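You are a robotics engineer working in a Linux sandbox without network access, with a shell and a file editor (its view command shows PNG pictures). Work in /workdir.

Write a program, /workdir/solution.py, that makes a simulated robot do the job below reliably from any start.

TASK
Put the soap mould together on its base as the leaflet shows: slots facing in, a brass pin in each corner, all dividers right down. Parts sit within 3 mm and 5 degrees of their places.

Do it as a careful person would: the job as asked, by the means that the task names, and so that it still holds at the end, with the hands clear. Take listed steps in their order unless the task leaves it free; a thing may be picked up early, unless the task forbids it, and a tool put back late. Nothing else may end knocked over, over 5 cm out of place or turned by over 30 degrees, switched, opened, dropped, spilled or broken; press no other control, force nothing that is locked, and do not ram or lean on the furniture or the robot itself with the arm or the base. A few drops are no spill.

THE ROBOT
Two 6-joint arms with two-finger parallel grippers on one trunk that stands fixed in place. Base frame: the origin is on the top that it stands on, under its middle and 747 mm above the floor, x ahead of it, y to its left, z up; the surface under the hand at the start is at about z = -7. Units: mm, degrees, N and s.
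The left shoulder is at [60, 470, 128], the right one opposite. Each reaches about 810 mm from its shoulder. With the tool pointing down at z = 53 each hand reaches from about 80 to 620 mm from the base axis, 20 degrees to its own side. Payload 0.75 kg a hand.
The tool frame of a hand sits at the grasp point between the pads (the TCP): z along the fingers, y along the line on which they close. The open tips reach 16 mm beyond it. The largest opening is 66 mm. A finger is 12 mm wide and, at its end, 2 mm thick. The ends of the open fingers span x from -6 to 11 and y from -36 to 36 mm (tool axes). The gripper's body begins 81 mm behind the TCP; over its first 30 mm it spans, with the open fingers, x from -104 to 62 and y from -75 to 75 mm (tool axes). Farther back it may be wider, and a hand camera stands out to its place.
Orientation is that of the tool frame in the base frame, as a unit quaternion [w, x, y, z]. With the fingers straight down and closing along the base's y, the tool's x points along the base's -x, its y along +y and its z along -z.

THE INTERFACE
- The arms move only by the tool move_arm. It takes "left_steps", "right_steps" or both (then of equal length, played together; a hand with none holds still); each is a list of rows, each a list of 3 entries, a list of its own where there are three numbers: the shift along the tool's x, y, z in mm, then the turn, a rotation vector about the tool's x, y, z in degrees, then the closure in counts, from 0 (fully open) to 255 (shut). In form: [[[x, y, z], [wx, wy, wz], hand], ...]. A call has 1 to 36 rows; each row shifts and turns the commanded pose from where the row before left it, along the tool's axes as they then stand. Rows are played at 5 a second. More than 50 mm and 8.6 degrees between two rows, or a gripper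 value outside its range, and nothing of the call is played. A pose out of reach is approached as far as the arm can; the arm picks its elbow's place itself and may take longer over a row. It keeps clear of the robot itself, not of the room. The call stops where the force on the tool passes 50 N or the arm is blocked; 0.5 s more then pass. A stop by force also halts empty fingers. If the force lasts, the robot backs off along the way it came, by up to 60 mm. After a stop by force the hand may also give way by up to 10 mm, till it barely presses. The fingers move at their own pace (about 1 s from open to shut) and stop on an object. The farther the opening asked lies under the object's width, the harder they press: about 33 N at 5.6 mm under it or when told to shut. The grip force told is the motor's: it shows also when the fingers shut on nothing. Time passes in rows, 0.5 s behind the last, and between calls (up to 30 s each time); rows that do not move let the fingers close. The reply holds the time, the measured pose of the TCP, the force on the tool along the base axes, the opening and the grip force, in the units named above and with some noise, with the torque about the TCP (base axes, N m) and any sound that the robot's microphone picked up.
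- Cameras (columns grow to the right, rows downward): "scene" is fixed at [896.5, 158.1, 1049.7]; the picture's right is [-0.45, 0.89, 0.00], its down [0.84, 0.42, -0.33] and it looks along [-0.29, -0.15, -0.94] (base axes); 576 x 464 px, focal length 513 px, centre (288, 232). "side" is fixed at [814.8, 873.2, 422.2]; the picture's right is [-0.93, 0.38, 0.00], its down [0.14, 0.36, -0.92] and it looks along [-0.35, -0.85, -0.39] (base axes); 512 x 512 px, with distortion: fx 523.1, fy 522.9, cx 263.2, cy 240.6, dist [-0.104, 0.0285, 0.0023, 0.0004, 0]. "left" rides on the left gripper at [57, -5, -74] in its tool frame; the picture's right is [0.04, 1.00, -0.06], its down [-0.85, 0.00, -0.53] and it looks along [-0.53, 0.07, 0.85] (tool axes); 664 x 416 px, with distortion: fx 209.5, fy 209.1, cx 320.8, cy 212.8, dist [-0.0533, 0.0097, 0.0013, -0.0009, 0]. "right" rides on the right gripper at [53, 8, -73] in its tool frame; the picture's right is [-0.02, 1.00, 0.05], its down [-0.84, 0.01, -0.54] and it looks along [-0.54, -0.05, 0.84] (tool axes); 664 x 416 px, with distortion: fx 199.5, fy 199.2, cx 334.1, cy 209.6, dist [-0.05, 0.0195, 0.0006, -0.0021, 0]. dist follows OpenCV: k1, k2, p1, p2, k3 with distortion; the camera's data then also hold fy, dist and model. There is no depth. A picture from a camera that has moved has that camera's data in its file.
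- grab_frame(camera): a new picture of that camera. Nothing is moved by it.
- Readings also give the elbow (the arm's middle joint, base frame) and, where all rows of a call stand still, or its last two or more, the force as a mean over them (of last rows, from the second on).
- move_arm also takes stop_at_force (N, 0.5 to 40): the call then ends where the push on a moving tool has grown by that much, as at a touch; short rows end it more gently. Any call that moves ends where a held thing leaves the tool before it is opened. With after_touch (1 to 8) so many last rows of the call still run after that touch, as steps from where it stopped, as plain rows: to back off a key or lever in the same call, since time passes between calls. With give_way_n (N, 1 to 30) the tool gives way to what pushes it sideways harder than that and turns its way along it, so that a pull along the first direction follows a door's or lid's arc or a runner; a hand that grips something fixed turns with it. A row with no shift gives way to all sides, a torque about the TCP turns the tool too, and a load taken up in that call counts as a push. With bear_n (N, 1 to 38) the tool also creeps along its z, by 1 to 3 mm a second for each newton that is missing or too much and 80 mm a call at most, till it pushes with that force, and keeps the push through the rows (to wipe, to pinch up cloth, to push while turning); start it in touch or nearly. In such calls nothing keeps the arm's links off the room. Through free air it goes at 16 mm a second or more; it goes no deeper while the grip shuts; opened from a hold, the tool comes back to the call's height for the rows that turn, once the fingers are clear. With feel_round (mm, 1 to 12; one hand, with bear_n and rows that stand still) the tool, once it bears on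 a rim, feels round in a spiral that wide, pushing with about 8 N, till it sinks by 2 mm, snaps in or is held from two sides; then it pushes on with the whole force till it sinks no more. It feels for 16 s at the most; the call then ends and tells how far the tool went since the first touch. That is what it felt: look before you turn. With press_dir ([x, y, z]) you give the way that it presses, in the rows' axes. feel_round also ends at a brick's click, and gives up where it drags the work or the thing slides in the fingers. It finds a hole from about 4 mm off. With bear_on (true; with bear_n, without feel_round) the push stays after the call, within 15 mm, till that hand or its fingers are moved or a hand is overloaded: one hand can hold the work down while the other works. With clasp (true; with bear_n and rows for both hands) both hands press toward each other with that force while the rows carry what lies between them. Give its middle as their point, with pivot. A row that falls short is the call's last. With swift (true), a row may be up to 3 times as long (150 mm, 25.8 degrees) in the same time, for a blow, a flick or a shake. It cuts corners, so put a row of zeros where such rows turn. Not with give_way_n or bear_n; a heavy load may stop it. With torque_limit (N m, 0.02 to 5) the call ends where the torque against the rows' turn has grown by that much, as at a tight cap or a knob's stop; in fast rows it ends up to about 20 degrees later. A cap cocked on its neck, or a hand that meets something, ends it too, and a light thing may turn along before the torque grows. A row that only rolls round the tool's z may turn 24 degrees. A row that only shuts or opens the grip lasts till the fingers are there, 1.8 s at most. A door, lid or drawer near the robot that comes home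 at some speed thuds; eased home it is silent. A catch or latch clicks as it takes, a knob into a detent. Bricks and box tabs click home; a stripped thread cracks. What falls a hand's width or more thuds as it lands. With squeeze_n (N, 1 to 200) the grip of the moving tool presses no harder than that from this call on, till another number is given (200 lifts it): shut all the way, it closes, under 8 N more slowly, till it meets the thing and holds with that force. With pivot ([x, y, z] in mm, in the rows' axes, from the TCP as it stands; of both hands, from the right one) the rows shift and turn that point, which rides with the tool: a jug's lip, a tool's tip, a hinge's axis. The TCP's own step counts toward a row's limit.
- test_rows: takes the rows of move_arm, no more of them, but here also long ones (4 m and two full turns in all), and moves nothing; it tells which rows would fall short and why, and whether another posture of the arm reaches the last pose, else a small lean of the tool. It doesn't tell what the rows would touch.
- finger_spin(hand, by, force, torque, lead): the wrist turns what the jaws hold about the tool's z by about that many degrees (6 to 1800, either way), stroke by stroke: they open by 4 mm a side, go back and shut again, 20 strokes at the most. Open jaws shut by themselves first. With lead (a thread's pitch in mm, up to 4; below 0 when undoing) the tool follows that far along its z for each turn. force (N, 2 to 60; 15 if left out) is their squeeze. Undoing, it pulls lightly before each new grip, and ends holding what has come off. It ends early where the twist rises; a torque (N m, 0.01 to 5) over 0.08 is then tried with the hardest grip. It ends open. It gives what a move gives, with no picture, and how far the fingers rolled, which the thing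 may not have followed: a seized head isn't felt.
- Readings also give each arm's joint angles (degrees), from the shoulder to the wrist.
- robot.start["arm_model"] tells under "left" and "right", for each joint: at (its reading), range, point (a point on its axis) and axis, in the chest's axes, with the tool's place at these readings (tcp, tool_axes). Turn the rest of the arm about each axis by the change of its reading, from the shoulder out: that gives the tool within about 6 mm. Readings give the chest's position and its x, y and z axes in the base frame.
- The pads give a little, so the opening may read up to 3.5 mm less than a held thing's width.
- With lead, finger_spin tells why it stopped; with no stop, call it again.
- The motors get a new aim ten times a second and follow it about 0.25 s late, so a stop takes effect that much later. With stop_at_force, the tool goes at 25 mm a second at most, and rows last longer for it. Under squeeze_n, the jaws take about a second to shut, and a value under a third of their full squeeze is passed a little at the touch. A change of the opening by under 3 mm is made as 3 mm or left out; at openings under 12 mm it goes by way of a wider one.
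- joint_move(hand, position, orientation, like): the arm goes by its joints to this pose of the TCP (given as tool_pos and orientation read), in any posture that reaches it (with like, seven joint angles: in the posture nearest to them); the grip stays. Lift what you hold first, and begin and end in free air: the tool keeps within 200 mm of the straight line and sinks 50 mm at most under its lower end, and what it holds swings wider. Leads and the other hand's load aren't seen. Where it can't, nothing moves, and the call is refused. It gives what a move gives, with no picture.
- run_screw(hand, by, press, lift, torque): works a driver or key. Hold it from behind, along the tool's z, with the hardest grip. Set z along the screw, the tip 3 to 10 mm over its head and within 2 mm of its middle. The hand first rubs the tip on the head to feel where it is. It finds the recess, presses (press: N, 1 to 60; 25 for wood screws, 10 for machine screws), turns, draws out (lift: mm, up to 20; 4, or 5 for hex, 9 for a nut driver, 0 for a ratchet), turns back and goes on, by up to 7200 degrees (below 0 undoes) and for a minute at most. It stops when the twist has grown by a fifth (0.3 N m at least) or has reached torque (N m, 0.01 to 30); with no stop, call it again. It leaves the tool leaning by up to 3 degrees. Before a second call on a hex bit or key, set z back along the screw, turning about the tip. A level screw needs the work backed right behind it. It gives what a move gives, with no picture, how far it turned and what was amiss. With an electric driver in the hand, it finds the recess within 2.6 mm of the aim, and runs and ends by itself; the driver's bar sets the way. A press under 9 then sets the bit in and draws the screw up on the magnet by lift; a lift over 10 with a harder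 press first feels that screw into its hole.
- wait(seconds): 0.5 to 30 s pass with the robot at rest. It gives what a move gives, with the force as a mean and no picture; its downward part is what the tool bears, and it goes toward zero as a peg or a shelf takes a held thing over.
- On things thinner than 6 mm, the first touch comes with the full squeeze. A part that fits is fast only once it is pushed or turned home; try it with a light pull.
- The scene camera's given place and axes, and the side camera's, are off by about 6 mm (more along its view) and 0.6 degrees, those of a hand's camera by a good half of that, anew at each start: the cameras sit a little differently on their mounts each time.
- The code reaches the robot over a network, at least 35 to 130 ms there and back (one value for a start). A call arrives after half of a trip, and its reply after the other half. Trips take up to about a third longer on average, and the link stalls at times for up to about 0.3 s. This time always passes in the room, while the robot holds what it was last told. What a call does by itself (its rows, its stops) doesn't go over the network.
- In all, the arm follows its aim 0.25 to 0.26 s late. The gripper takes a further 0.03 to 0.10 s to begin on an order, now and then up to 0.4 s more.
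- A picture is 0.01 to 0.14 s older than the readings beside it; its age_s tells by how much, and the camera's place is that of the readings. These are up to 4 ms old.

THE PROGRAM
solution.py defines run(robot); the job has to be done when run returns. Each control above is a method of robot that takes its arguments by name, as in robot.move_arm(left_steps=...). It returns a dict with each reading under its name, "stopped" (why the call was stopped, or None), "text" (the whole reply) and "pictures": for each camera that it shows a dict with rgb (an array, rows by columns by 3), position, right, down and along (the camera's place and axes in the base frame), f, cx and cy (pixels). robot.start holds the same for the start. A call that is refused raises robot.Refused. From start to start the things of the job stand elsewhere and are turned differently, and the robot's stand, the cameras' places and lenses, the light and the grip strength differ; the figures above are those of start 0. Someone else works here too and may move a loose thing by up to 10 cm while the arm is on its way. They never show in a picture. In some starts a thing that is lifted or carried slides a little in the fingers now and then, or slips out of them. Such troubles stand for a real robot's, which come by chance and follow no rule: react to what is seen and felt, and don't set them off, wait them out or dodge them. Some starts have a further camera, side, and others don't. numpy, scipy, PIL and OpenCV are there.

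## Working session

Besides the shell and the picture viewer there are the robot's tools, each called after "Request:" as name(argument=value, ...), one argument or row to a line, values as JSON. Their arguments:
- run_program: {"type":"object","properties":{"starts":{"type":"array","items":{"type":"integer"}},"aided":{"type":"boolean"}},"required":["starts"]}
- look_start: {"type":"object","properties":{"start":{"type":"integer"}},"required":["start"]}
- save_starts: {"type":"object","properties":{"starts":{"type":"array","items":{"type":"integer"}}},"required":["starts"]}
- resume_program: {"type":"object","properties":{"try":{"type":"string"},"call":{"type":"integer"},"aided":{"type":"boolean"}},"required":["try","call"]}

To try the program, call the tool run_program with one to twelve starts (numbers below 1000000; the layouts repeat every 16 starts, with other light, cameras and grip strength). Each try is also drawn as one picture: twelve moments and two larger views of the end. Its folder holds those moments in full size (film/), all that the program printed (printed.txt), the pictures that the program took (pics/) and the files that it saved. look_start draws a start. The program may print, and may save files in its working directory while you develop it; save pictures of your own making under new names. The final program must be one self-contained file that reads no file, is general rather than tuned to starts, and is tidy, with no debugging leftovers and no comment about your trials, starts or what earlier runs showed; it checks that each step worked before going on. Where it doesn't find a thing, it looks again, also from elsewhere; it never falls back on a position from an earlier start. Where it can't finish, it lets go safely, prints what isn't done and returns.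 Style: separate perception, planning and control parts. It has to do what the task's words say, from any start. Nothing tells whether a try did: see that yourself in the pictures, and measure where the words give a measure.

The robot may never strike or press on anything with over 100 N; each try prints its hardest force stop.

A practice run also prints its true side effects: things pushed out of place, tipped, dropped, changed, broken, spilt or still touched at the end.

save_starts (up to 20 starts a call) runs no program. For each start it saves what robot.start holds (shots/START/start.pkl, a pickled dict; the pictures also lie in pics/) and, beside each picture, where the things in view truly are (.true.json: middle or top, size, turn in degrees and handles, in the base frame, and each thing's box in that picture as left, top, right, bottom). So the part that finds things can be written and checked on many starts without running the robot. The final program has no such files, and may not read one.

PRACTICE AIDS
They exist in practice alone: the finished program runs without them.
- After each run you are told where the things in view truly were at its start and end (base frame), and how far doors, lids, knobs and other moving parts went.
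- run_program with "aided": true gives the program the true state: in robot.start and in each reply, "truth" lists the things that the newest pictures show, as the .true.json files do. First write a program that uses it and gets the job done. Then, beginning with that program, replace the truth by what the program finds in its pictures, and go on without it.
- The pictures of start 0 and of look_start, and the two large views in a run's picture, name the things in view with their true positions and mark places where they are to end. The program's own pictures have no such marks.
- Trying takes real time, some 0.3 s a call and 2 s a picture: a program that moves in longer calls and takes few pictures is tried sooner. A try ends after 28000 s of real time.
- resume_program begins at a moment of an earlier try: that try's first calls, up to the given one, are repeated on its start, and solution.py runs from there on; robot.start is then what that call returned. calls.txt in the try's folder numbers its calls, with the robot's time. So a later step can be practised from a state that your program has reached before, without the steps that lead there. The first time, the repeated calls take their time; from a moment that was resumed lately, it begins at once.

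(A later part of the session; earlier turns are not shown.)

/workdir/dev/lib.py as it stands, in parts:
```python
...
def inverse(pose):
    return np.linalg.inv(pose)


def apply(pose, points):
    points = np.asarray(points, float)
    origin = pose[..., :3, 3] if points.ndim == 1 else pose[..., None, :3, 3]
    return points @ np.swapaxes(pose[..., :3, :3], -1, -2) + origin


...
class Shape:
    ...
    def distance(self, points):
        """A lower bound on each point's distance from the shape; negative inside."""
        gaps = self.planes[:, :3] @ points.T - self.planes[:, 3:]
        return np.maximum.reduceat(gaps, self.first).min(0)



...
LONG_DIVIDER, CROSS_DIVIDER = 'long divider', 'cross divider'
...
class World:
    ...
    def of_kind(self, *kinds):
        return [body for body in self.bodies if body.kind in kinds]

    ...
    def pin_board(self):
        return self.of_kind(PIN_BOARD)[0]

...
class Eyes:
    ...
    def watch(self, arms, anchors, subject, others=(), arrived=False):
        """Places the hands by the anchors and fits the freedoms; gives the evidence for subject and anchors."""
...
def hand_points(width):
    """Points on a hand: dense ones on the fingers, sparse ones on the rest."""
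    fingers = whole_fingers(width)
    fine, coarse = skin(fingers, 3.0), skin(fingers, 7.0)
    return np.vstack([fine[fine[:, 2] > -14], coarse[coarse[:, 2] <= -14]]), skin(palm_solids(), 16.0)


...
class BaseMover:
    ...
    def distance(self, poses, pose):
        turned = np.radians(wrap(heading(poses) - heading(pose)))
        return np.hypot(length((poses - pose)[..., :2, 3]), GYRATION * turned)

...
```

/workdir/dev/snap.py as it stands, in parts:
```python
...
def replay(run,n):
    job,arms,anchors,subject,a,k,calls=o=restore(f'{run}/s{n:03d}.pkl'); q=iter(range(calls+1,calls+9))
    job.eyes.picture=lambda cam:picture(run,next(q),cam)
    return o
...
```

```bash
cd /workdir; cat src/b_models.py
```

```text
# ======================================================================================================
# Models: the mould's parts at their nominal size, the hand and the arm
# ======================================================================================================

BASE, WALL_BOARD, PIN_BOARD, LEAFLET = 'base', 'wall board', 'pin board', 'leaflet'
LONG_WALL, SHORT_WALL, PIN = 'long wall', 'short wall', 'pin'
LONG_DIVIDER, CROSS_DIVIDER = 'long divider', 'cross divider'
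WALLS, DIVIDERS = (LONG_WALL, SHORT_WALL), (LONG_DIVIDER, CROSS_DIVIDER)

# A part's frame lies under its middle, x along it and z up; a wall's slots face +y.
# The frames of the base and the boards lie on the face that the walls stand on.
THICKNESS = {BASE: 32.7, WALL_BOARD: 12.0, PIN_BOARD: 12.0, LEAFLET: 0.0}
SLOTS = 45.2 * np.array([-1.5, -0.5, 0.5, 1.5])
WALL_TOP, LUG_TOP, LINER_TOP = 46.0, 22.5, 5.0
PIN_NECK, PIN_TOP, HEAD_RADIUS = 57.3, 71.0, 9.1
HEAD_MIDDLE = (PIN_NECK + PIN_TOP) / 2
LEAFLET_SLOPE = 63.0
PIN_STOCK = np.array([(95, y, 0.5) for y in (-75, -25, 25, 75)])
CLIPS = (-100, -55, -10, 35), (-47, 47)

# Half the length, half the thickness and the height of each flat part's top face.
SLABS = {LONG_WALL: (112.7, 8, WALL_TOP), SHORT_WALL: (82, 8, WALL_TOP),
         LONG_DIVIDER: (116.2, 2, 40.7), CROSS_DIVIDER: (69.4, 2, 40.5)}

# The places of the parts on the base, as x, y, z and heading, in the leaflet's order.
SEATS = {
    LONG_WALL: [(0, -74, 0.5, 0), (0, 74, 0.5, 180)],
    SHORT_WALL: [(121, 0, 0.8, 90), (-121, 0, 0.8, -90)],
    PIN: [(x, y, WALL_TOP + 1.7 - PIN_NECK, 0) for x in (-121, 121) for y in (-74, 74)],
    LONG_DIVIDER: [(0, 0, LINER_TOP + 0.5, 0)],
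    CROSS_DIVIDER: [(x, 0, LINER_TOP + 1, 90) for x in SLOTS],
}

# How far over its place a part first meets what guides it, and the kind of part that this guide is.
ENTRY = {LONG_WALL: 7.3, SHORT_WALL: LUG_TOP, PIN: 55.0, LONG_DIVIDER: 41.0, CROSS_DIVIDER: 40.5}
GUIDE = {LONG_WALL: None, SHORT_WALL: LONG_WALL, PIN: SHORT_WALL, LONG_DIVIDER: SHORT_WALL, CROSS_DIVIDER: LONG_WALL}


def hole(x, y, z):
    return cone(x, y, (z - 1, z + 0.05), (3.7, 3.7), HOLE, 12)


def comb(half, slots, y, z, mouth, material):
    """The teeth that remain between upright slots with flared mouths."""
    teeth = []
    for a, b in itertools.pairwise([None, *slots, None]):
        left = [(-half, z[1]), (-half, z[0])] if a is None else [
            (a + 4.5, z[1]), (a + 2.6, z[1] - mouth), (a + 2.6, z[0])]
        right = [(half, z[0]), (half, z[1])] if b is None else [
            (b - 2.6, z[0]), (b - 2.6, z[1] - mouth), (b - 4.5, z[1])]
        teeth.append(prism(left + right, 'y', *y, material))
    return teeth


def wall_solids(body, end, slots, lug):
    solids = [box((-body, body), (-8, 4), (0, WALL_TOP), WOOD)] + comb(body, slots, (4, 8), (0, WALL_TOP), 6, WOOD)
    for k in (1, -1):
        solids += [box((k * body, k * end), (-8, 8), lug, WOOD), hole(k * (end - 8), 0, lug[1])]
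    return solids


def base_solids():
    solids = [box((-150, 150), (-100, 100), (2 - THICKNESS[BASE], 0), RED),
              box((-112.5, 112.5), (-65.5, 65.5), (-1, LINER_TOP), WHITE)]
    for k in (1, -1):
        for axis, foot, half in (('x', 83, 141), ('y', 130, 86)):
            rim = [(k * foot, 0), (k * (foot + 11), 0), (k * (foot + 11), 7.3), (k * (foot + 3), 7.3)]
            solids.append(prism(rim, axis, -half, half, RED))
    return solids + [hole(x, y, 0) for x, y, _, _ in SEATS[PIN]]


def leaflet_solids():
    """An A3 sheet that leans back from its foot edge, which runs along x."""
    depth, height = 297 * np.cos(np.radians(LEAFLET_SLOPE)), 297 * np.sin(np.radians(LEAFLET_SLOPE))
    return [prism([(a * depth, a * height), (a * depth + 3, a * height), (b * depth + 3, b * height),
                   (b * depth, b * height)], 'x', -210, 210, PAPER)
            for a, b in itertools.pairwise(np.linspace(0, 1, 15))]


class PinShape(Shape):
    """A pin. Seen from above, only its cap shows, as its sides then mirror what is behind them."""

    def __init__(self, scale):
        rings = [(0, 1.2), (4, 2.8), (PIN_NECK, 2.8), (PIN_NECK, HEAD_RADIUS), (69.4, HEAD_RADIUS), (PIN_TOP, 7.5)]
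        solids = [cone(0, 0, (a, b), (r, s), BRASS) for (a, r), (b, s) in itertools.pairwise(rings) if b > a]
        super().__init__(solids, scale)
        self.cap = Shape(solids[-1:], scale)

    def seen_from(self, eye):
        return self.cap if angle_between(eye - self.cap.centre, UP) < 39 else self


def make_shapes(scale):
    tab = [(-20, 40.5), (20, 40.5), (20, 54.5), (16, 58.5), (-16, 58.5), (-20, 54.5)]
    solids = {
        BASE: base_solids(),
        WALL_BOARD: [box((-135, 135), (-115, 115), (-10.5, 0), BLUE)],
        PIN_BOARD: [box((-125, 125), (-95, 95), (-10.5, 0), BLUE), box((82, 108), (-90, 90), (0, 28.5), BLUE)]
        + [hole(x, y, 28.5) for x, y, _ in PIN_STOCK]
        + [box((x + 3 * k, x + 8 * k), (y - 6, y + 6), (0, 14), BLUE)
           for x, y, k in itertools.product(*CLIPS, (1, -1))],
        LONG_WALL: wall_solids(112.7, 129, SLOTS, (0, LUG_TOP)),
        SHORT_WALL: wall_solids(65.6, 82, [0], (LUG_TOP + 1, WALL_TOP)),
        LONG_DIVIDER: [box((-116.2, 116.2), (-2, 2), (0, 19.5), WHITE)]
        + comb(116.2, SLOTS, (-2, 2), (19.5, 40.7), 4.3, WHITE),
        CROSS_DIVIDER: [box((k * 2.9, k * 69.4), (-2, 2), (0, 20), WHITE) for k in (1, -1)]
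        + [box((-69.4, 69.4), (-2, 2), (20, 40.5), WHITE), prism(tab, 'y', -2, 2, WHITE)],
    }
    shapes = {kind: Shape(pieces, scale) for kind, pieces in solids.items()}
    return {LEAFLET: Shape(leaflet_solids()), PIN: PinShape(scale), **shapes}


FULL_OPENING = 66.0
FINGERTIP = 14.5
PAD = np.array([3.4, 0.0, 8.5])
POINTING_DOWN = turn('y', 180)

# Balls (x, y, z, radius) that together cover a hand.
SHOULDERS = np.array([(60, 470, 0.2), (60, -470, 0.2)])
HAND_BALLS = np.array([(3.4, 0, 9, 7), (2, 0, -3, 11), (1, 0, -20, 17), (0, 0, -42, 30), (0, 0, -68, 36),
                       (0, 52, -93, 28), (0, -52, -93, 28), (0, 0, -105, 42), (54, 0, -84, 25), (-55, 0, -115, 34),
                       (-92, 0, -112, 28), (0, 0, -145, 44), (0, 0, -195, 44)])


def finger_solids(width, sections):
    """Both fingers, from cross-sections: z, the span in x and the span in y beyond the pad."""
    def ring(side, z, x, y):
        return [(x[i], side * (width / 2 + y[j]), z) for i, j in ((0, 0), (1, 0), (1, 1), (0, 1))]
    return [Solid(ring(side, *a), ring(side, *b), BLACK) for side in (1, -1) for a, b in itertools.pairwise(sections)]


@cache
def fingertip_shape(width):
    """The straight-edged ends of the fingers."""
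    return Shape(finger_solids(width, [(FINGERTIP, (-1.5, 8.3), (-0.5, 0.7)), (-40, (-19.6, 19.6), (4, 23.5))]))


def whole_fingers(width):
    return finger_solids(width, [(FINGERTIP, (-1.5, 8.3), (0, 1.5)), (-22, (-14, 16), (2, 16.5)),
                                 (-36, (-25, 26), (2, 23)), (-50, (-25, 26), (2, 27)), (-81, (-18, 18), (0, 32))])


def palm_solids():
    """The rail, the camera, the bracket across from it and the wrist."""
    rail = [(-20, -75), (20, -75), (33, -40), (33, 40), (20, 75), (-20, 75), (-33, 40), (-33, -40)]
    return [prism(rail, 'z', -106, -81, BLACK),
            prism([(30, -81), (44, -66), (66, -66), (74, -86), (60, -102), (30, -106)], 'y', -20, 20, BLACK),
            prism([(-30, -88), (-104, -93), (-116, -118), (-70, -148), (-30, -140)], 'y', -23, 23, BLACK),
            cone(0, 0, (-225, -100), (42, 42), BLACK, 8)]


@cache
def hand_shape(width):
    return Shape(whole_fingers(width) + palm_solids())


def skin(solids, spacing):
    """Points spread over the faces of convex solids."""
    points = []
    for solid in solids:
        lower, upper = np.split(solid.corners, 2)
        hubs = [np.broadcast_to(ring.mean(0), ring.shape) for ring in (lower, upper)]
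        for a, b in itertools.pairwise([hubs[0], lower, upper, hubs[1]]):
            for ring in np.linspace(a, b, int(2 * length(b - a).max() / spacing) + 2):
                points += [np.linspace(p, q, int(2 * length(q - p) / spacing) + 2)
                           for p, q in zip(ring, np.roll(ring, 1, 0))]
    points = np.vstack([solid.corners for solid in solids] + points)
    return points[np.unique(np.floor(points / spacing), axis=0, return_index=True)[1]]


class Linkage:
    """The kinematics of one arm."""

    UPPER_ARM, FOREARM, HAND, CRANK = 305.9, 300.0, 199.7, 11.3

    def __init__(self, shoulder):
        self.shoulder = np.asarray(shoulder, float)

    def frames(self, joints):
        """The frames behind the six joints; the last is the tool's."""
        q = np.moveaxis(joints, -1, 0)
        links = [move(self.shoulder) @ turn('z', q[0]), turn('y', q[1] + self.CRANK),
                 shift(z=self.UPPER_ARM) @ turn('y', q[2] - self.CRANK), shift(z=self.FOREARM) @ turn('z', q[3]),
                 turn('y', q[4]), turn('z', q[5]) @ shift(z=self.HAND)]
        return list(itertools.accumulate(links, np.matmul))

    def tool(self, joints):
        return self.frames(joints)[-1]

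    def jacobian(self, joints):
        """The tool's shift and turn for one degree of each joint."""
        frames = np.array(self.frames(joints))
        axes = frames[np.arange(6), :3, [2, 1, 1, 2, 1, 2]]
        return np.hstack([np.radians(np.cross(axes, frames[-1, :3, 3] - frames[:, :3, 3])), axes]).T

    def wrist(self, tool):
        """Where the wrist is, seen from the shoulder."""
        return tool[..., :3, 3] - self.HAND * tool[..., :3, 2] - self.shoulder

    def joints(self, tool):
        """The joint angles for a tool pose; out of reach, the arm comes out straight."""
        x, y, z = np.moveaxis(self.wrist(tool), -1, 0)
        a, b = self.UPPER_ARM, self.FOREARM
        swing = np.arctan2(y, x)
        bend = np.arccos(np.clip((x * x + y * y + z * z - a * a - b * b) / (2 * a * b), -1, 1))
        lean = np.arctan2(np.hypot(x, y), z) - np.arctan2(b * np.sin(bend), a + b * np.cos(bend))
        cs, ss, cp, sp = (f(angle)[..., None] for angle in (swing, lean + bend) for f in (np.cos, np.sin))
        outward = cs * tool[..., 0, :3] + ss * tool[..., 1, :3]
        across = cs * tool[..., 1, :3] - ss * tool[..., 0, :3]
        under, along = cp * outward - sp * tool[..., 2, :3], sp * outward + cp * tool[..., 2, :3]
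        angles = [swing, lean, bend, np.arctan2(across[..., 2], under[..., 2]),
                  np.arccos(np.clip(along[..., 2], -1, 1)), np.arctan2(along[..., 1], -along[..., 0])]
        return np.degrees(np.stack(angles, -1)) + [0, -self.CRANK, self.CRANK, 0, 0, 0]
```

```bash
cd /workdir; export OMP_NUM_THREADS=1 OPENBLAS_NUM_THREADS=1; sed -n 592,606p runs/027_start53/calls.txt | cut -c1-260; cat > dev/t_blk.py <<'E'
from snap import *
run='/workdir/runs/027_start53'
for n in (111,114,117,120):
    job,arms,anchors,subject,a,k,calls=replay(run,n)
    w=job.world; arm=arms[0]; part=subject.node
    seen=job.eyes.watch(arms,anchors,subject,*a,**k)
    tgt=part.failed_picks[-1]
    B=inverse(w.pin_board.pose)
    print(n,'scale',round(w.scale,3),'opening',arm.opening,'pin tip',apply(B@part.pose,(0,0,0)),'head',apply(B@part.pose,(0,0,64*w.scale)))
    print('  tool',(B@tgt)[:3,3],'y',(B@tgt)[:3,1],'z',(B@tgt)[:3,2])
    for b in w.of_kind(CROSS_DIVIDER): print('  cd',(B@b.pose)[:3,3],'up',(B@b.pose)[:3,2]*57)
    f,p=hand_points(round(float(arm.opening)))
    for b in w.bodies:
        d=b.shape.distance(apply(inverse(b.pose)@tgt,f))
        if d.min()<15: print('   ',b.kind,round(d.min(),1),apply(B@tgt,f[d.argmin()]),f[d.argmin()])
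E
python dev/t_blk.py
```

```text
592 1063.0 s move_arm
593 1072.9 s move_arm
594 1078.0 s move_arm
595 1078.2 s grab_frame
596 1079.8 s move_arm
597 1081.1 s move_arm
598 1082.3 s move_arm
599 1083.6 s move_arm
600 1083.7 s grab_frame
601 1085.1 s move_arm
602 1086.4 s move_arm
603 1088.1 s move_arm
604 1090.3 s move_arm
605 1092.3 s move_arm
606 1097.9 s move_arm
111 scale 0.974 opening 13.455445826245839 pin tip [42.2 65.0  2.7] head [62.1  6.4 10.4]
  tool [54.4 30.1 16.3] y [-0.9 -0.3  0.0] z [ 0.0 -0.1 -1.0]
  cd [-48.3  10.7   0.9] up [ 0.2  0.0 57.0]
  cd [-109.2   14.2    0.6] up [ 0.2 -0.2 57.0]
  cd [ 2.1 -1.2  1.0] up [ 0.2 -0.0 57.0]
  cd [-287.0 -605.6  -11.6] up [-1.5  3.3 56.9]
    pin board 1.6 [60.4 31.9  1.6] [-1.5 -6.5 14.5]
    cross divider 13.6 [17.4 48.2 49.4] [-25.0  29.5 -36.0]
    pin 3.9 [47.2 29.9  6.8] [-3.3  6.8  9.3]
114 scale 0.974 opening 13.455445826245839 pin tip [41.8 62.9  5.1] head [62.9  4.4 10.2]
  tool [55.5 21.6 17.4] y [0.9 0.3 0.2] z [ 0.2 -0.0 -1.0]
  cd [-46.6  10.4  -1.9] up [ 0.5  0.7 57.0]
  cd [-109.4   14.6   -3.5] up [-0.1  0.4 57.0]
  cd [ 5.0 -0.8  0.9] up [ 0.8  0.6 57.0]
  cd [-285.0 -603.5  -11.6] up [-1.5  3.3 56.9]
    pin board 1.5 [49.2 26.9  1.5] [ 8.3 -6.5 14.5]
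    cross divider 5.4 [12.8 19.8 60.8] [  9.0 -33.5 -50.0]
    pin 3.9 [47.3 28.2  7.8] [ 9.7 -6.9  8.0]
117 scale 0.974 opening 13.455445826245839 pin tip [44.9 62.3  3.5] head [65.1  3.9 12.1]
  tool [55.5 25.7 18.3] y [-0.9 -0.3 -0.2] z [ 0.1  0.2 -1.0]
  cd [-48.4  10.0   0.8] up [-0.1  0.1 57.0]
  cd [-109.5   13.8    0.4] up [-0.5 -0.4 57.0]
  cd [-279.8 -601.9  -11.6] up [-1.5  3.4 56.9]
  cd [ 2.4 -1.6  2.1] up [ 0.1 -0.3 57.0]
    pin board 2.0 [54.0 18.3  2.0] [ 8.3  6.5 14.5]
    pin 3.6 [66.4 16.3 21.7] [12.2 -7.5 -3.8]
    cross divider 9.7 [12.5 22.7 64.1] [-18.2  33.5 -50.0]
120 scale 0.974 opening 13.455445826245839 pin tip [49.7 60.4 -0.5] head [69.2  1.6  7.1]
  tool [58.4 33.3 15.1] y [ 1.0  0.3 -0.0] z [ 0.0 -0.1 -1.0]
  cd [-44.2   9.3  -0.7] up [ 1.2  0.1 57.0]
  cd [-107.3   12.8   -4.5] up [-0.7  0.1 57.0]
  cd [-274.4 -601.7  -11.6] up [-1.5  3.4 56.9]
  cd [-51.3   9.9 -15.4] up [-1.4 -0.1 57.0]
    pin board -0.3 [62.6 41.4 -0.3] [ 8.3  6.5 14.5]
    pin 3.5 [65.9 31.7  3.6] [-2.4  6.6 11.9]
```

```bash
cd /workdir; grep -n 'known\|TROUBLE\|PICK [lr]\|PUT_\|DRAG\|moved' runs/027_start53/log.txt | grep -v press | cut -c1-330 | head -50; cat runs/027_start53/printed.txt | tail -30 | cut -c1-300
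```

```text
4:  46   126   known: bb(489,46,18;0) pb(485,316,18;0) wb(455,-251,4;0) ll(201,4,130;0) sw(446,-206,32;0) sw(438,-160,31;0) lw(463,-298,32;0) lw(472,-344,32;1) cd(438,332,38;0) cd(378,343,38;0) ld(455,-252,30;0) cd(487,315,38;0) cd(126,-249,26;4) pp(574,281,44;0) pp(546,219,15;79) pp(540,401,13;75) pp(542,340,16;83)
8:  46   126  DRAG left base@[489.1 46.5 17.7] [115.4 -86.2 15.5]/180/180 9.741867546867569 [471.1 14.5 29.1]/-152/0
11:  58   187  DRAG left base@[488.7 46.5 17.7] [115.4 -86.2 15.5]/180/180 9.741867546867569 [471.1 14.2 29.1]/-152/0
14:  68   206  DRAG left base@[488.4 46.8 17.7] [115.4 -86.2 15.5]/180/180 9.741867546867569 [471.1 14.2 29.1]/-152/0
20:  79   229   PICK right long wall@[463.1 -297.9 31.8] g(pad[0.0 0.0 30.2] z[0.3 0.0 -0.9] x[-0.9 0.0 -0.3] w15.6)
51: 117   291   PICK right long wall@[471.7 -344.2 32.0] g(pad[43.8 0.0 30.2] z[-0.3 0.0 -0.9] x[-0.9 0.0 0.3] w15.6)
80: 154   352   PICK right short wall@[438.1 -159.7 31.3] g(pad[-12.7 0.0 30.2] z[-0.0 0.0 -1.0] x[1.0 -0.0 -0.0] w15.6)
111: 191   410   PICK right short wall@[446.2 -205.6 31.6] g(pad[-40.9 0.0 30.2] z[0.8 0.0 -0.6] x[-0.6 0.0 -0.8] w15.6)
154: 249   509   PICK left pin@[573.8 280.8 44.2] g(pad[0.0 0.0 62.5] z[0.0 0.0 -1.0] x[-1.0 0.0 -0.0] w17.7)
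217: 321   611   PICK left pin@[546.2 219.3 15.1] g(pad[0.0 0.0 62.5] z[-0.9 0.0 -0.3] x[0.3 -0.0 -0.9] w17.7)
251: 363   695   PICK left pin@[540.2 401.5 12.8] g(pad[0.5 0.0 13.6] z[-1.0 0.0 -0.0] x[-0.0 0.0 1.0] w5.5)
314: 442   806   TROUBLE the pin does not go in
318: 447   822    moved ev 0.46 0.61 0.83
321: 454   850   known: bb(476,11,18;0) pb(485,316,18;0) wb(455,-251,4;0) sw(583,61,52;0) sw(369,-39,52;0) lw(508,-55,52;1) lw(446,77,52;0) cd(438,332,38;0) cd(378,343,38;0) ld(455,-252,30;0) cd(487,315,38;0) cd(126,-249,26;4) pp(338,27,54;0) pp(553,127,54;0) pp(276,-617,162;9) pp(542,340,16;83) ll(201,3,130;0)
385: 522   932   TROUBLE the pin does not go in
389: 527   948    moved ev 0.45 0.61 0.82
392: 534   976   known: bb(476,11,18;0) pb(485,316,18;0) wb(455,-251,4;0) sw(583,61,52;0) sw(369,-39,52;0) lw(508,-55,52;1) lw(446,77,52;0) cd(438,332,38;0) cd(378,343,38;0) ld(455,-252,30;0) cd(487,315,38;0) cd(126,-249,26;4) pp(339,27,54;0) pp(553,127,54;0) pp(273,-617,162;9) pp(542,340,16;83) ll(201,3,130;0)
448: 592  1063   PICK left pin@[542.2 340.3 16.0] g(pad[0.5 0.0 40.9] z[-1.0 0.0 -0.0] x[-0.0 0.0 1.0] w5.5)
451: 603  1088    TROUBLE something is in the way of the pin
454: 607  1098    moved ev 0.40 0.60 0.81
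457: 614  1120   known: bb(476,11,18;0) pb(481,315,18;0) wb(455,-251,4;0) sw(583,61,52;0) sw(369,-39,52;0) lw(508,-55,52;1) lw(446,77,52;0) cd(436,331,36;1) cd(374,343,34;0) ld(455,-252,30;0) cd(486,314,38;1) cd(126,-249,26;4) pp(339,27,54;0) pp(553,127,54;0) pp(401,-105,54;0) pp(540,340,17;86) ll(201,4,130;0)
460: 614  1120   PICK left pin@[540.1 340.0 16.5] g(pad[0.5 0.0 40.9] z[-1.0 0.0 0.0] x[-0.0 -0.0 -1.0] w5.5)
463: 626  1142    TROUBLE something is in the way of the pin
466: 631  1155    moved pin board@[471.6 316.6 17.7] ev 0.40 0.48 0.81
469: 638  1177   known: bb(476,11,18;0) pb(472,317,18;0) wb(455,-251,4;0) sw(583,61,52;0) sw(369,-39,52;0) lw(508,-55,52;1) lw(446,77,52;0) cd(425,332,38;0) cd(364,342,38;1) ld(455,-252,30;0) cd(126,-249,26;4) pp(339,27,54;0) pp(553,127,54;0) pp(401,-105,54;0) pp(530,341,17;83) ll(201,3,130;0) cd(474,315,40;0)
472: 638  1177   PICK left pin@[530.4 340.9 16.9] g(pad[-0.5 0.0 41.0] z[1.0 0.0 -0.3] x[0.3 -0.0 1.0] w5.5)
475: 649  1203    TROUBLE something is in the way of the pin
478: 654  1215    moved pin board@[465.3 317.6 17.7] ev 0.41 0.60 0.81
481: 661  1241   known: bb(476,11,18;0) pb(465,318,18;0) wb(455,-251,4;0) sw(583,61,52;0) sw(369,-39,52;0) lw(508,-55,52;1) lw(446,77,52;0) cd(423,332,37;1) cd(360,342,33;1) ld(455,-252,30;0) cd(126,-249,26;4) pp(339,27,54;0) pp(553,127,54;0) pp(401,-105,54;0) pp(529,341,12;83) ll(201,4,130;0) cd(415,333,22;1)
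484: 661  1241   PICK left pin@[529.3 340.9 12.2] g(pad[-3.5 0.0 27.3] z[1.0 0.0 0.0] x[0.0 0.0 -1.0] w5.5)
487: 668  1260    TROUBLE something is in the way of the pin
490: 672  1270    moved ev 0.40 0.50 0.82
493: 678  1290   known: bb(476,11,18;0) pb(465,318,18;0) wb(455,-251,4;0) sw(583,61,52;0) sw(369,-39,52;0) lw(508,-55,52;1) lw(446,77,52;0) cd(421,332,35;0) cd(356,342,29;2) ld(455,-252,30;0) cd(126,-249,26;4) pp(339,27,54;0) pp(553,127,54;0) pp(401,-105,54;0) pp(529,341,16;83) cd(415,333,22;1) ll(201,4,130;0)
496: 678  1290   PICK left pin@[528.8 341.5 15.7] g(pad[3.5 0.0 13.6] z[-1.0 0.0 -0.0] x[-0.0 0.0 1.0] w5.5)
541: 735  1391   PICK right long divider@[454.8 -251.8 29.7] g(pad[0.0 0.0 28.3] z[0.5 0.0 -0.9] x[-0.9 0.0 -0.5] w3.9)
579: 781  1458   PICK left cross divider@[356.1 342.4 28.8] g(pad[-37.0 0.0 30.2] z[0.2 0.0 -1.0] x[-1.0 0.0 -0.2] w3.9)
617: 832  1547   PICK left cross divider@[421.2 332.0 35.0] g(pad[37.0 0.0 30.2] z[-0.2 0.0 -1.0] x[1.0 -0.0 -0.2] w3.9)
663: 887  1642   PICK left cross divider@[414.7 333.2 22.0] g(pad[37.0 0.0 30.2] z[-0.2 0.0 -1.0] x[-1.0 0.0 0.2] w3.9)
665: 889  1646    TROUBLE the cross divider is not seen where it should be
668: 894  1660    moved ev 0.34 0.67 0.80
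671: 901  1683   known: bb(475,11,18;0) pb(463,316,18;0) wb(455,-251,4;0) sw(582,61,52;0) sw(368,-39,52;0) lw(506,-55,52;1) lw(445,77,52;0) cd(416,-16,64;0) cd(455,2,65;1) ld(475,11,55;0) cd(126,-249,26;4) pp(338,28,54;0) pp(552,127,54;0) pp(400,-105,54;0) pp(613,-5,54;0) ll(201,4,130;0) cd(466,314,39;0)
674: 901  1683   PICK left cross divider@[466.0 314.0 39.4] g(pad[-37.0 0.0 30.2] z[0.2 0.0 -1.0] x[1.0 -0.0 0.2] w3.9)
706: 942  1751   TROUBLE no cross divider can be reached
709: 947  1764    moved ev 0.37 0.68 0.80
712: 955  1801   known: bb(475,12,18;0) pb(463,316,18;0) wb(455,-251,4;0) sw(582,61,52;0) sw(368,-38,52;0) lw(506,-55,52;2) lw(445,77,52;0) cd(416,-16,64;0) cd(455,3,65;1) ld(476,11,55;0) pp(338,28,54;0) pp(552,127,54;0) pp(400,-104,54;0) pp(613,-4,54;0) cd(497,21,63;1) ll(202,4,130;0) cd(496,312,37;0)
715: 955  1801   PICK left cross divider@[496.0 312.0 37.5] g(pad[37.0 0.0 30.2] z[-0.3 0.0 -0.9] x[-0.9 0.0 0.3] w3.9)
The mould is assembled.
```

```bash
cd /workdir; cat src/f_world.py src/f_world2.py
```

```text
# ======================================================================================================
# Perception: what is where
# ======================================================================================================


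class Trouble(Exception):
    """Something is not as it was expected to be."""


class Body(Node):
    """A thing on the table, with what has happened to it so far."""

    def __init__(self, kind, pose, shape):
        super().__init__(kind, pose, shape)
        self.failed_picks, self.given_up, self.alarms, self.moves = [], [], 0, 0

    def confirm(self, evidence, needed):
        """Raises the alarm where the thing is hardly seen. Each alarm that proves false lowers the bar."""
        if evidence < needed * 0.6 ** self.alarms:
            self.alarms += 1
            raise Trouble(f'the {self.kind} is not seen where it should be')


Misfit = namedtuple('Misfit', 'beside above turned')
TOLERANCE = Misfit(3.0, 3.0, 5.0)
USUAL_TABLE = -6.0


class Seat:
    """The place of one part on the base."""

    def __init__(self, world, kind, place):
        self.world, self.kind, self.place = world, kind, place
        self.tries = self.repairs = 0

    @property
    def local(self):
        return move(np.multiply(self.place[:3], self.world.scale)) @ turn('z', self.place[3])

    @property
    def pose(self):
        return self.world.base.pose @ self.local

    @property
    def ends(self):
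        """Two points at the far ends of the part, in its frame."""
        half = SLABS[self.kind][0] if self.kind in SLABS else 0
        return np.array([(-half, 0, 20), (half, 0, 20 if half else PIN_TOP)]) * self.world.scale

    def relative(self, body):
        """A part's pose in the seat's frame, leaving out the turns that make no difference."""
        pose = inverse(self.pose) @ body.pose
        period = 360 if self.kind in WALLS else 180 if self.kind in DIVIDERS else 0.01
        return pose @ turn('z', wrap(heading(pose), period) - heading(pose))

    def misfit(self, body):
        """How far a part's worse end is beside and above its place, and how far the part is turned."""
        pose = self.relative(body)
        offsets = apply(pose, self.ends) - self.ends
        return Misfit(length(offsets[:, :2]).max(), offsets[:, 2].max(), length(to_twist(pose)[3:]))

    @property
    def occupant(self):
        """The part that has entered this seat, whether it is right down or not."""
        for body in self.world.of_kind(self.kind):
            beside, above, turned = self.misfit(body)
            if body.parent in (None, self.world.base) and beside < 6 and above < ENTRY[self.kind] - 3 and turned < 10:
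                return body
        return None

    @property
    def faulty(self):
        """Whether the part in this seat is not right in its place."""
        return self.occupant is not None and np.greater(self.misfit(self.occupant), TOLERANCE).any()

    @property
    def guides(self):
        return [seat for seat in self.world.seats if seat.kind == GUIDE[self.kind] and seat.occupant]

    def mating_pose(self):
        """The seat's pose, shifted along with the parts that guide into it."""
        guides = self.guides
        if not guides:
            return self.pose
        ends = self.ends * (1, 1, 0) + ENTRY[self.kind] * self.world.scale * UP
        moved = []
        for end in apply(self.pose, ends):
            guide = min(guides, key=lambda seat: length(seat.pose[:3, 3] - end))
            moved.append(apply(inverse(self.pose) @ guide.occupant.pose @ inverse(guide.pose), end))
        x, y, _ = moved[1] - moved[0]
        return self.pose @ shift(*np.mean(moved, 0)[:2]) @ turn('z', np.degrees(np.arctan2(y, x)))


class World:
    """All that is known about the things on the table."""

    def __init__(self):
        self.table, self.scale, self.shapes = USUAL_TABLE, 1.0, make_shapes(1.0)
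        self.bodies = []
        self.seats = [Seat(self, kind, place) for kind, places in SEATS.items() for place in places]

    def add(self, kind, pose):
        self.bodies.append(Body(kind, pose, self.shapes[kind]))
        return self.bodies[-1]

    def of_kind(self, *kinds):
        return [body for body in self.bodies if body.kind in kinds]

    @property
    def base(self):
        return self.of_kind(BASE)[0]

    @property
    def stands(self):
        return self.of_kind(BASE, WALL_BOARD, PIN_BOARD)

    @property
    def pin_board(self):
        return self.of_kind(PIN_BOARD)[0]

    @property
    def on_board(self):
        """The parts that rest on the pin board."""
        board = self.pin_board
        return [part for part in self.loose(*SEATS)
                if (np.abs(apply(inverse(board.pose), part.centre)) < board.shape.high)[:2].all()]

    @property
    def pin_stock(self):
        return apply(self.pin_board.pose, (70, 0, 0))

    @property
    def pin_holes(self):
        return self.pin_board.pose @ move(PIN_STOCK * self.scale)

    @property
    def mould(self):
        return [self.base] + [part for seat in self.seats if (part := seat.occupant)]

    def outside(self, points):
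        """How far points are beyond the stretch of the table that the robot, the base and the boards stand on."""
        known = np.vstack([apply(body.pose, body.shape.corners) for body in self.stands] + [SHOULDERS])
        planes = ConvexHull(known[:, :2]).equations
        return (points[..., :2] @ planes[:, :2].T + planes[:, 2]).max(-1)

    def precarious(self, part):
        """Whether a part is a pin that stands up outside the board's holes, where a jolt may topple it."""
        holes = self.pin_holes[:, :3, 3]
        return part.kind == PIN and part.pose[2, 2] > 0.7 and length(holes - part.pose[:3, 3]).min() > 6

    def free_seats(self, kind):
        return [seat for seat in self.seats if seat.kind == kind and not seat.occupant]

    def missing(self, kind):
        return (len(SEATS[kind]) if kind in SEATS else 1) - len(self.of_kind(kind))

    def loose(self, *kinds):
        mould = self.mould
        return [body for body in self.of_kind(*kinds) if body not in mould]

    def resize(self, scale):
        self.scale, self.shapes = scale, make_shapes(scale)
        for body in self.bodies:
            body.shape = self.shapes[body.kind]

ARM_SPREAD = np.array([1.8, 1.8, 1.8, 0.4, 0.4, 0.4])
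GRIP_SPREAD = np.array([1.5, 0.4, 1.5, 1.0, 2.5, 0.7])
WRENCHED = np.array([1.0, 1.5, 1.0, 6.0, 0.5, 8.0])
PLAY = np.array([0.6, 0.4, 0.15, 0.7, 0.08, 0.2])
SLIP_SPREAD = np.array([4.0, 0.4, 4.0, 1.0, 5.0, 0.7])
SHOVES = np.array([(x, y, 0, 0, 0, 0) for x in range(-80, 81, 40) for y in range(-80, 81, 40)])


def on_table(body, shift_spread, turn_spread, tilt_spread=0.01):
    """The freedom of a thing that rests on something level."""
    rise_spread = 0.01 + 0.4 * tilt_spread
    return Freedom(body, (shift_spread, shift_spread, rise_spread, tilt_spread, tilt_spread, turn_spread),
                   move(body.centre))


def at_rest(part, spread):
    return leaning(part, spread) or on_table(part, spread, spread * (2 if part.kind == PIN else 0.7), spread / 2)


def in_grip(arm, factor=1.0):
    return Freedom(arm.load, GRIP_SPREAD * factor, arm.tool.pose @ move(PAD))


def slips(part, seen_sideways):
    """Twists by which a held part may have turned between the pads, or lie farther along them than was thought."""
    turned = np.outer([0, 10, -10, 20, -20, 32, -32, 45, -45, 60, -60, 78, -78], [0, 0, 0, 0, 1, 0])
    slid = np.outer([14, -14, 28, -28, 45, -45], np.r_[part.local[:3, 0], 0, 0, 0])
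    return np.vstack([turned, slid]) if seen_sideways and part.kind != PIN else turned


def in_place(seat):
    """The play that a part has about its seat."""
    part = seat.occupant
    freedom = Freedom(part, PLAY, part.pose)
    twist = to_twist(seat.relative(part))
    freedom.restart(part.local @ inverse(seat.relative(part)))
    freedom.set(twist.clip(-2 * PLAY, 2 * PLAY))
    return freedom


def in_seat(part):
    """The freedom of a part deep in its seat. Of a pin or divider mainly the top shows, but it is kept upright."""
    if part.kind in WALLS:
        return Freedom(part, (1, 0.7, 1.5, 1, 1.5, 0.7))
    top, axis = move(apply(part.pose, 0.9 * part.shape.high * UP)), part.pose[:3, 2 if part.kind == PIN else 1]
    part.pose = top @ align(axis, UP if part.kind == PIN else unit(axis * (1, 1, 0))) @ inverse(top) @ part.pose
    spread = (1, 1, 1.5, 0.1, 0.1, 0.1) if part.kind == PIN else (1, 0.7, 1.5, 0.15, 1.5, 0.7)
    return Freedom(part, spread, top @ frame(part.pose[:3, :3]))


Sighting = namedtuple('Sighting', 'subject anchors outlines')


class Eyes:
    """Takes pictures and brings the world's model into line with them."""

    def __init__(self, robot, world, arms):
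        self.robot, self.world, self.arms = robot, world, arms
        self.overhead = Node('camera', camera_pose(robot.start['pictures']['scene']))

    def forget(self):
        """Drops all that has been made out so far."""
        self.world.table, self.world.bodies = USUAL_TABLE, []
        self.overhead.pose = camera_pose(self.robot.start['pictures']['scene'])
        for arm in self.arms:
            arm.calibrate(np.zeros(6), arm.given_mount)

    def picture(self, camera):
        return self.robot.grab_frame(camera=camera)['pictures'][camera]

    def scene(self):
        return View(self.picture('scene'), self.overhead)

    def of(self, arm):
        return HandView(self.picture(arm.side), arm)

    def outlines(self, views, wanted):
        return [Outline(view, self.world.bodies + [arm.tool for arm in self.arms if arm is not view.arm], wanted, 3)
                for view in views]

    def watch(self, arms, anchors, subject, others=(), arrived=False):
        """Places the hands by the anchors and fits the freedoms; gives the evidence for subject and anchors."""
        def fit():
            for widths in ((2.5, 1.8), (1.2, 0.9, 0.7)):
                drawn = self.outlines(views, anchors + [body])
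                refine(drawn, [subject, *roots, *others], widths)
            return drawn

        body, believed, views = subject.node, subject.node.local, [self.of(arm) for arm in arms]
        roots = [Freedom(arm.root, ARM_SPREAD * (1 if arrived else 0.4), arm.tool.pose) for arm in arms]
        if arrived:
            for outline, root in zip(self.outlines(views, anchors), roots):
                search([outline], root, 16)
                refine([outline], [root], (2, 1.5))
        search(self.outlines(views, [body]), subject, 20)
        outlines = fit()
        held = body.parent in [arm.tool for arm in self.arms]
        if held and (body.kind != PIN or len(arms) > 1) and evidence(outlines, body) < 0.42:
            slip = Freedom(body, SLIP_SPREAD, body.parent.pose @ move(PAD))
            relocate(lambda: self.outlines(views, [body]), slip, slips(body, len(arms) > 1), 0.65 - 0.1 * len(arms))
            subject.restart(body.local)
            outlines = fit()
        if held and len(arms) == 1 and evidence(outlines, body) < 0.2:
            body.local = believed
        anchored = [o.support()[np.isin(o.owner, [o.bodies.index(body) for body in anchors])] for o in outlines]
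        return Sighting(evidence(outlines, body), np.concatenate(anchored + [[0]]).mean(), outlines)

    def register(self, view):
        """Places one picture's camera by the known things in it."""
        camera = Freedom(view.camera, ARM_SPREAD)
        refine([Outline(view, self.world.bodies, self.world.stands + self.world.of_kind(*SLABS))], [camera],
               (3, 2, 1.5, 1))

    def find_leaflet(self, view):
        merit, pose = leaflet_pose(Scan(view, [arm.tool for arm in self.arms if arm is not view.arm]), self.world.table)
        if merit > 0.6:
            self.world.bodies = [body for body in self.world.bodies if body.kind != LEAFLET]
            self.world.add(LEAFLET, pose)

    def find_stands(self, view):
        """Looks for the leaflet, the base and the boards in one picture; tells whether all are known now."""
        world = self.world
        if not world.of_kind(LEAFLET):
            self.find_leaflet(view)
        if not world.of_kind(BASE):
            world.resize(rough_scale([view], world.table))
        for kind in filter(world.missing, (BASE, PIN_BOARD, WALL_BOARD)):
            find_stand(kind, view, world)
        return all(map(world.of_kind, THICKNESS))

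    def clarity(self, scene):
        """How well a picture bears out the base and each of the boards."""
        return np.array([evidence(self.outlines([scene], [stand]), stand) for stand in self.world.stands])

    def follow_stands(self, scene):
        """Finds the base and the boards anew; gives those that have been moved."""
        moved = []
        for stand in self.world.stands:
            before, group = stand.centre, [body for body in self.world.bodies if body.follows(stand)]
            draw = partial(self.outlines, [scene], group)
            if evidence(draw(), stand) < 0.7:
                relocate(draw, on_table(stand, 18, 5), SHOVES)
            if length(stand.centre - before) > 5:
                stand.alarms = 0
                moved.append(stand)
        return moved

    def inspect(self, views, part, freedom=None):
        """Fits a part to new pictures and gives the evidence for it, which is full if none is near enough to tell."""
        rest = [body for body in self.world.bodies if body is not part]
        close = [view for view in best_views(views, rest, part, 5) if length(view.eye - part.centre) < 450]
        return examine(views, rest, part, freedom) if close else 1.0

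    def review(self, views):
        """Checks the known parts against new pictures, forgets those that are gone and looks for what is missing."""
        seated = self.world.mould[1:]
        unfastened = seated if all(part.kind in WALLS for part in seated) else []
        for part in self.world.of_kind(*SEATS):
            if part.parent is None:
                gone = self.inspect(views, part) < 0.3
            else:
                gone = part in unfastened and self.inspect(views, part, in_seat(part)) < 0.26
            if gone:
                self.world.bodies.remove(part)
        self.find_missing(views)
        for part in self.world.mould[1:]:
            part.ride_on(self.world.base)

    def find_missing(self, views):
        for thorough, kinds in itertools.product((False, True), (WALLS, DIVIDERS)):
            find(kinds, views, self.world, thorough)
        find([PIN], views, self.world)
```

```bash
cd /workdir; cat tr.py; python tr.py 5 2>&1 | head -30; ls runs/027_start53/pics | head -30; ls runs/027_start53/*.pkl | grep -v 'job\|/s[0-9]'
```

```text
import json,glob,sys,pickle
def things(s):
    out=[]
    for c in ['scene','side','left','right']:
        try: t=json.load(open(f'/workdir/shots/{s}/pics/000_{c}.true.json'))['things']
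        except: continue
        for a in t:
            if not any(a['name']==b['name'] and a.get('centre')==b.get('centre') for b in out): out.append(a)
    return out
if __name__=='__main__':
  for s in sys.argv[1:]:
    d=pickle.load(open(f'shots/{s}/start.pkl','rb'))
    print('==',s,d['left_tool_pos'],d['right_tool_pos'],list(d['pictures']),d['pictures']['scene']['position'],d['pictures']['scene']['f'])
    for a in sorted(things(s),key=lambda a:a['name']):
        print(a['name'][:11],*[int(v) for v in a['centre']],'|',*[int(v) for v in a['size']],'|',int(a['yaw']),a['tilt'],end=' ; ')
    print()
== 5 [288.6, 205.8, 278.6] [343.3, -88.3, 220.7] ['scene', 'right', 'left', 'side'] [ 739.2 -103.8 1043.7] 447.5
brass corne 538 219 12 | 18 18 69 | 51 79 ; brass corne 572 280 42 | 18 18 69 | 83 0 ; brass corne 557 334 14 | 18 18 69 | -13 84 ; brass corne 536 405 10 | 18 18 69 | -126 74 ; cross divid 377 343 37 | 136 4 58 | 83 0 ; cross divid 437 332 37 | 136 4 58 | 65 0 ; cross divid 485 314 37 | 136 4 58 | -96 0 ; cross divid 519 311 37 | 136 4 58 | -97 6 ; long divide 454 -253 28 | 228 4 40 | 11 0 ; long mould  471 -345 30 | 252 16 45 | 11 0 ; long mould  462 -299 30 | 252 16 45 | 11 0 ; mould wall  454 -253 9 | 225 264 25 | 101 0 ; short mould 445 -207 30 | 160 16 45 | 11 0 ; short mould 436 -161 30 | 160 16 45 | 11 0 ; soap mould  487 46 15 | 293 196 39 | 7 0 ; soap mould  177 -1 129 | 420 193 265 | 90 0 ; 
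000_left.json
000_left.png
000_right.json
000_right.png
000_scene.json
000_scene.png
000_side.json
000_side.png
004_scene.json
004_scene.png
005_scene.json
005_scene.png
009_left.json
009_left.png
012_left.json
012_left.png
016_left.json
016_left.png
019_left.json
019_left.png
021_left.json
021_left.png
024_left.json
024_left.png
027_left.json
027_left.png
030_left.json
030_left.png
033_left.json
033_left.png
runs/027_start53/before454.pkl
runs/027_start53/before46.pkl
runs/027_start53/before534.pkl
runs/027_start53/before614.pkl
runs/027_start53/before638.pkl
runs/027_start53/before661.pkl
runs/027_start53/before678.pkl
runs/027_start53/before901.pkl
runs/027_start53/before955.pkl
runs/027_start53/joints.pkl
runs/027_start53/views454.pkl
runs/027_start53/views46.pkl
runs/027_start53/views534.pkl
runs/027_start53/views614.pkl
runs/027_start53/views638.pkl
runs/027_start53/views661.pkl
runs/027_start53/views678.pkl
runs/027_start53/views901.pkl
runs/027_start53/views955.pkl
```

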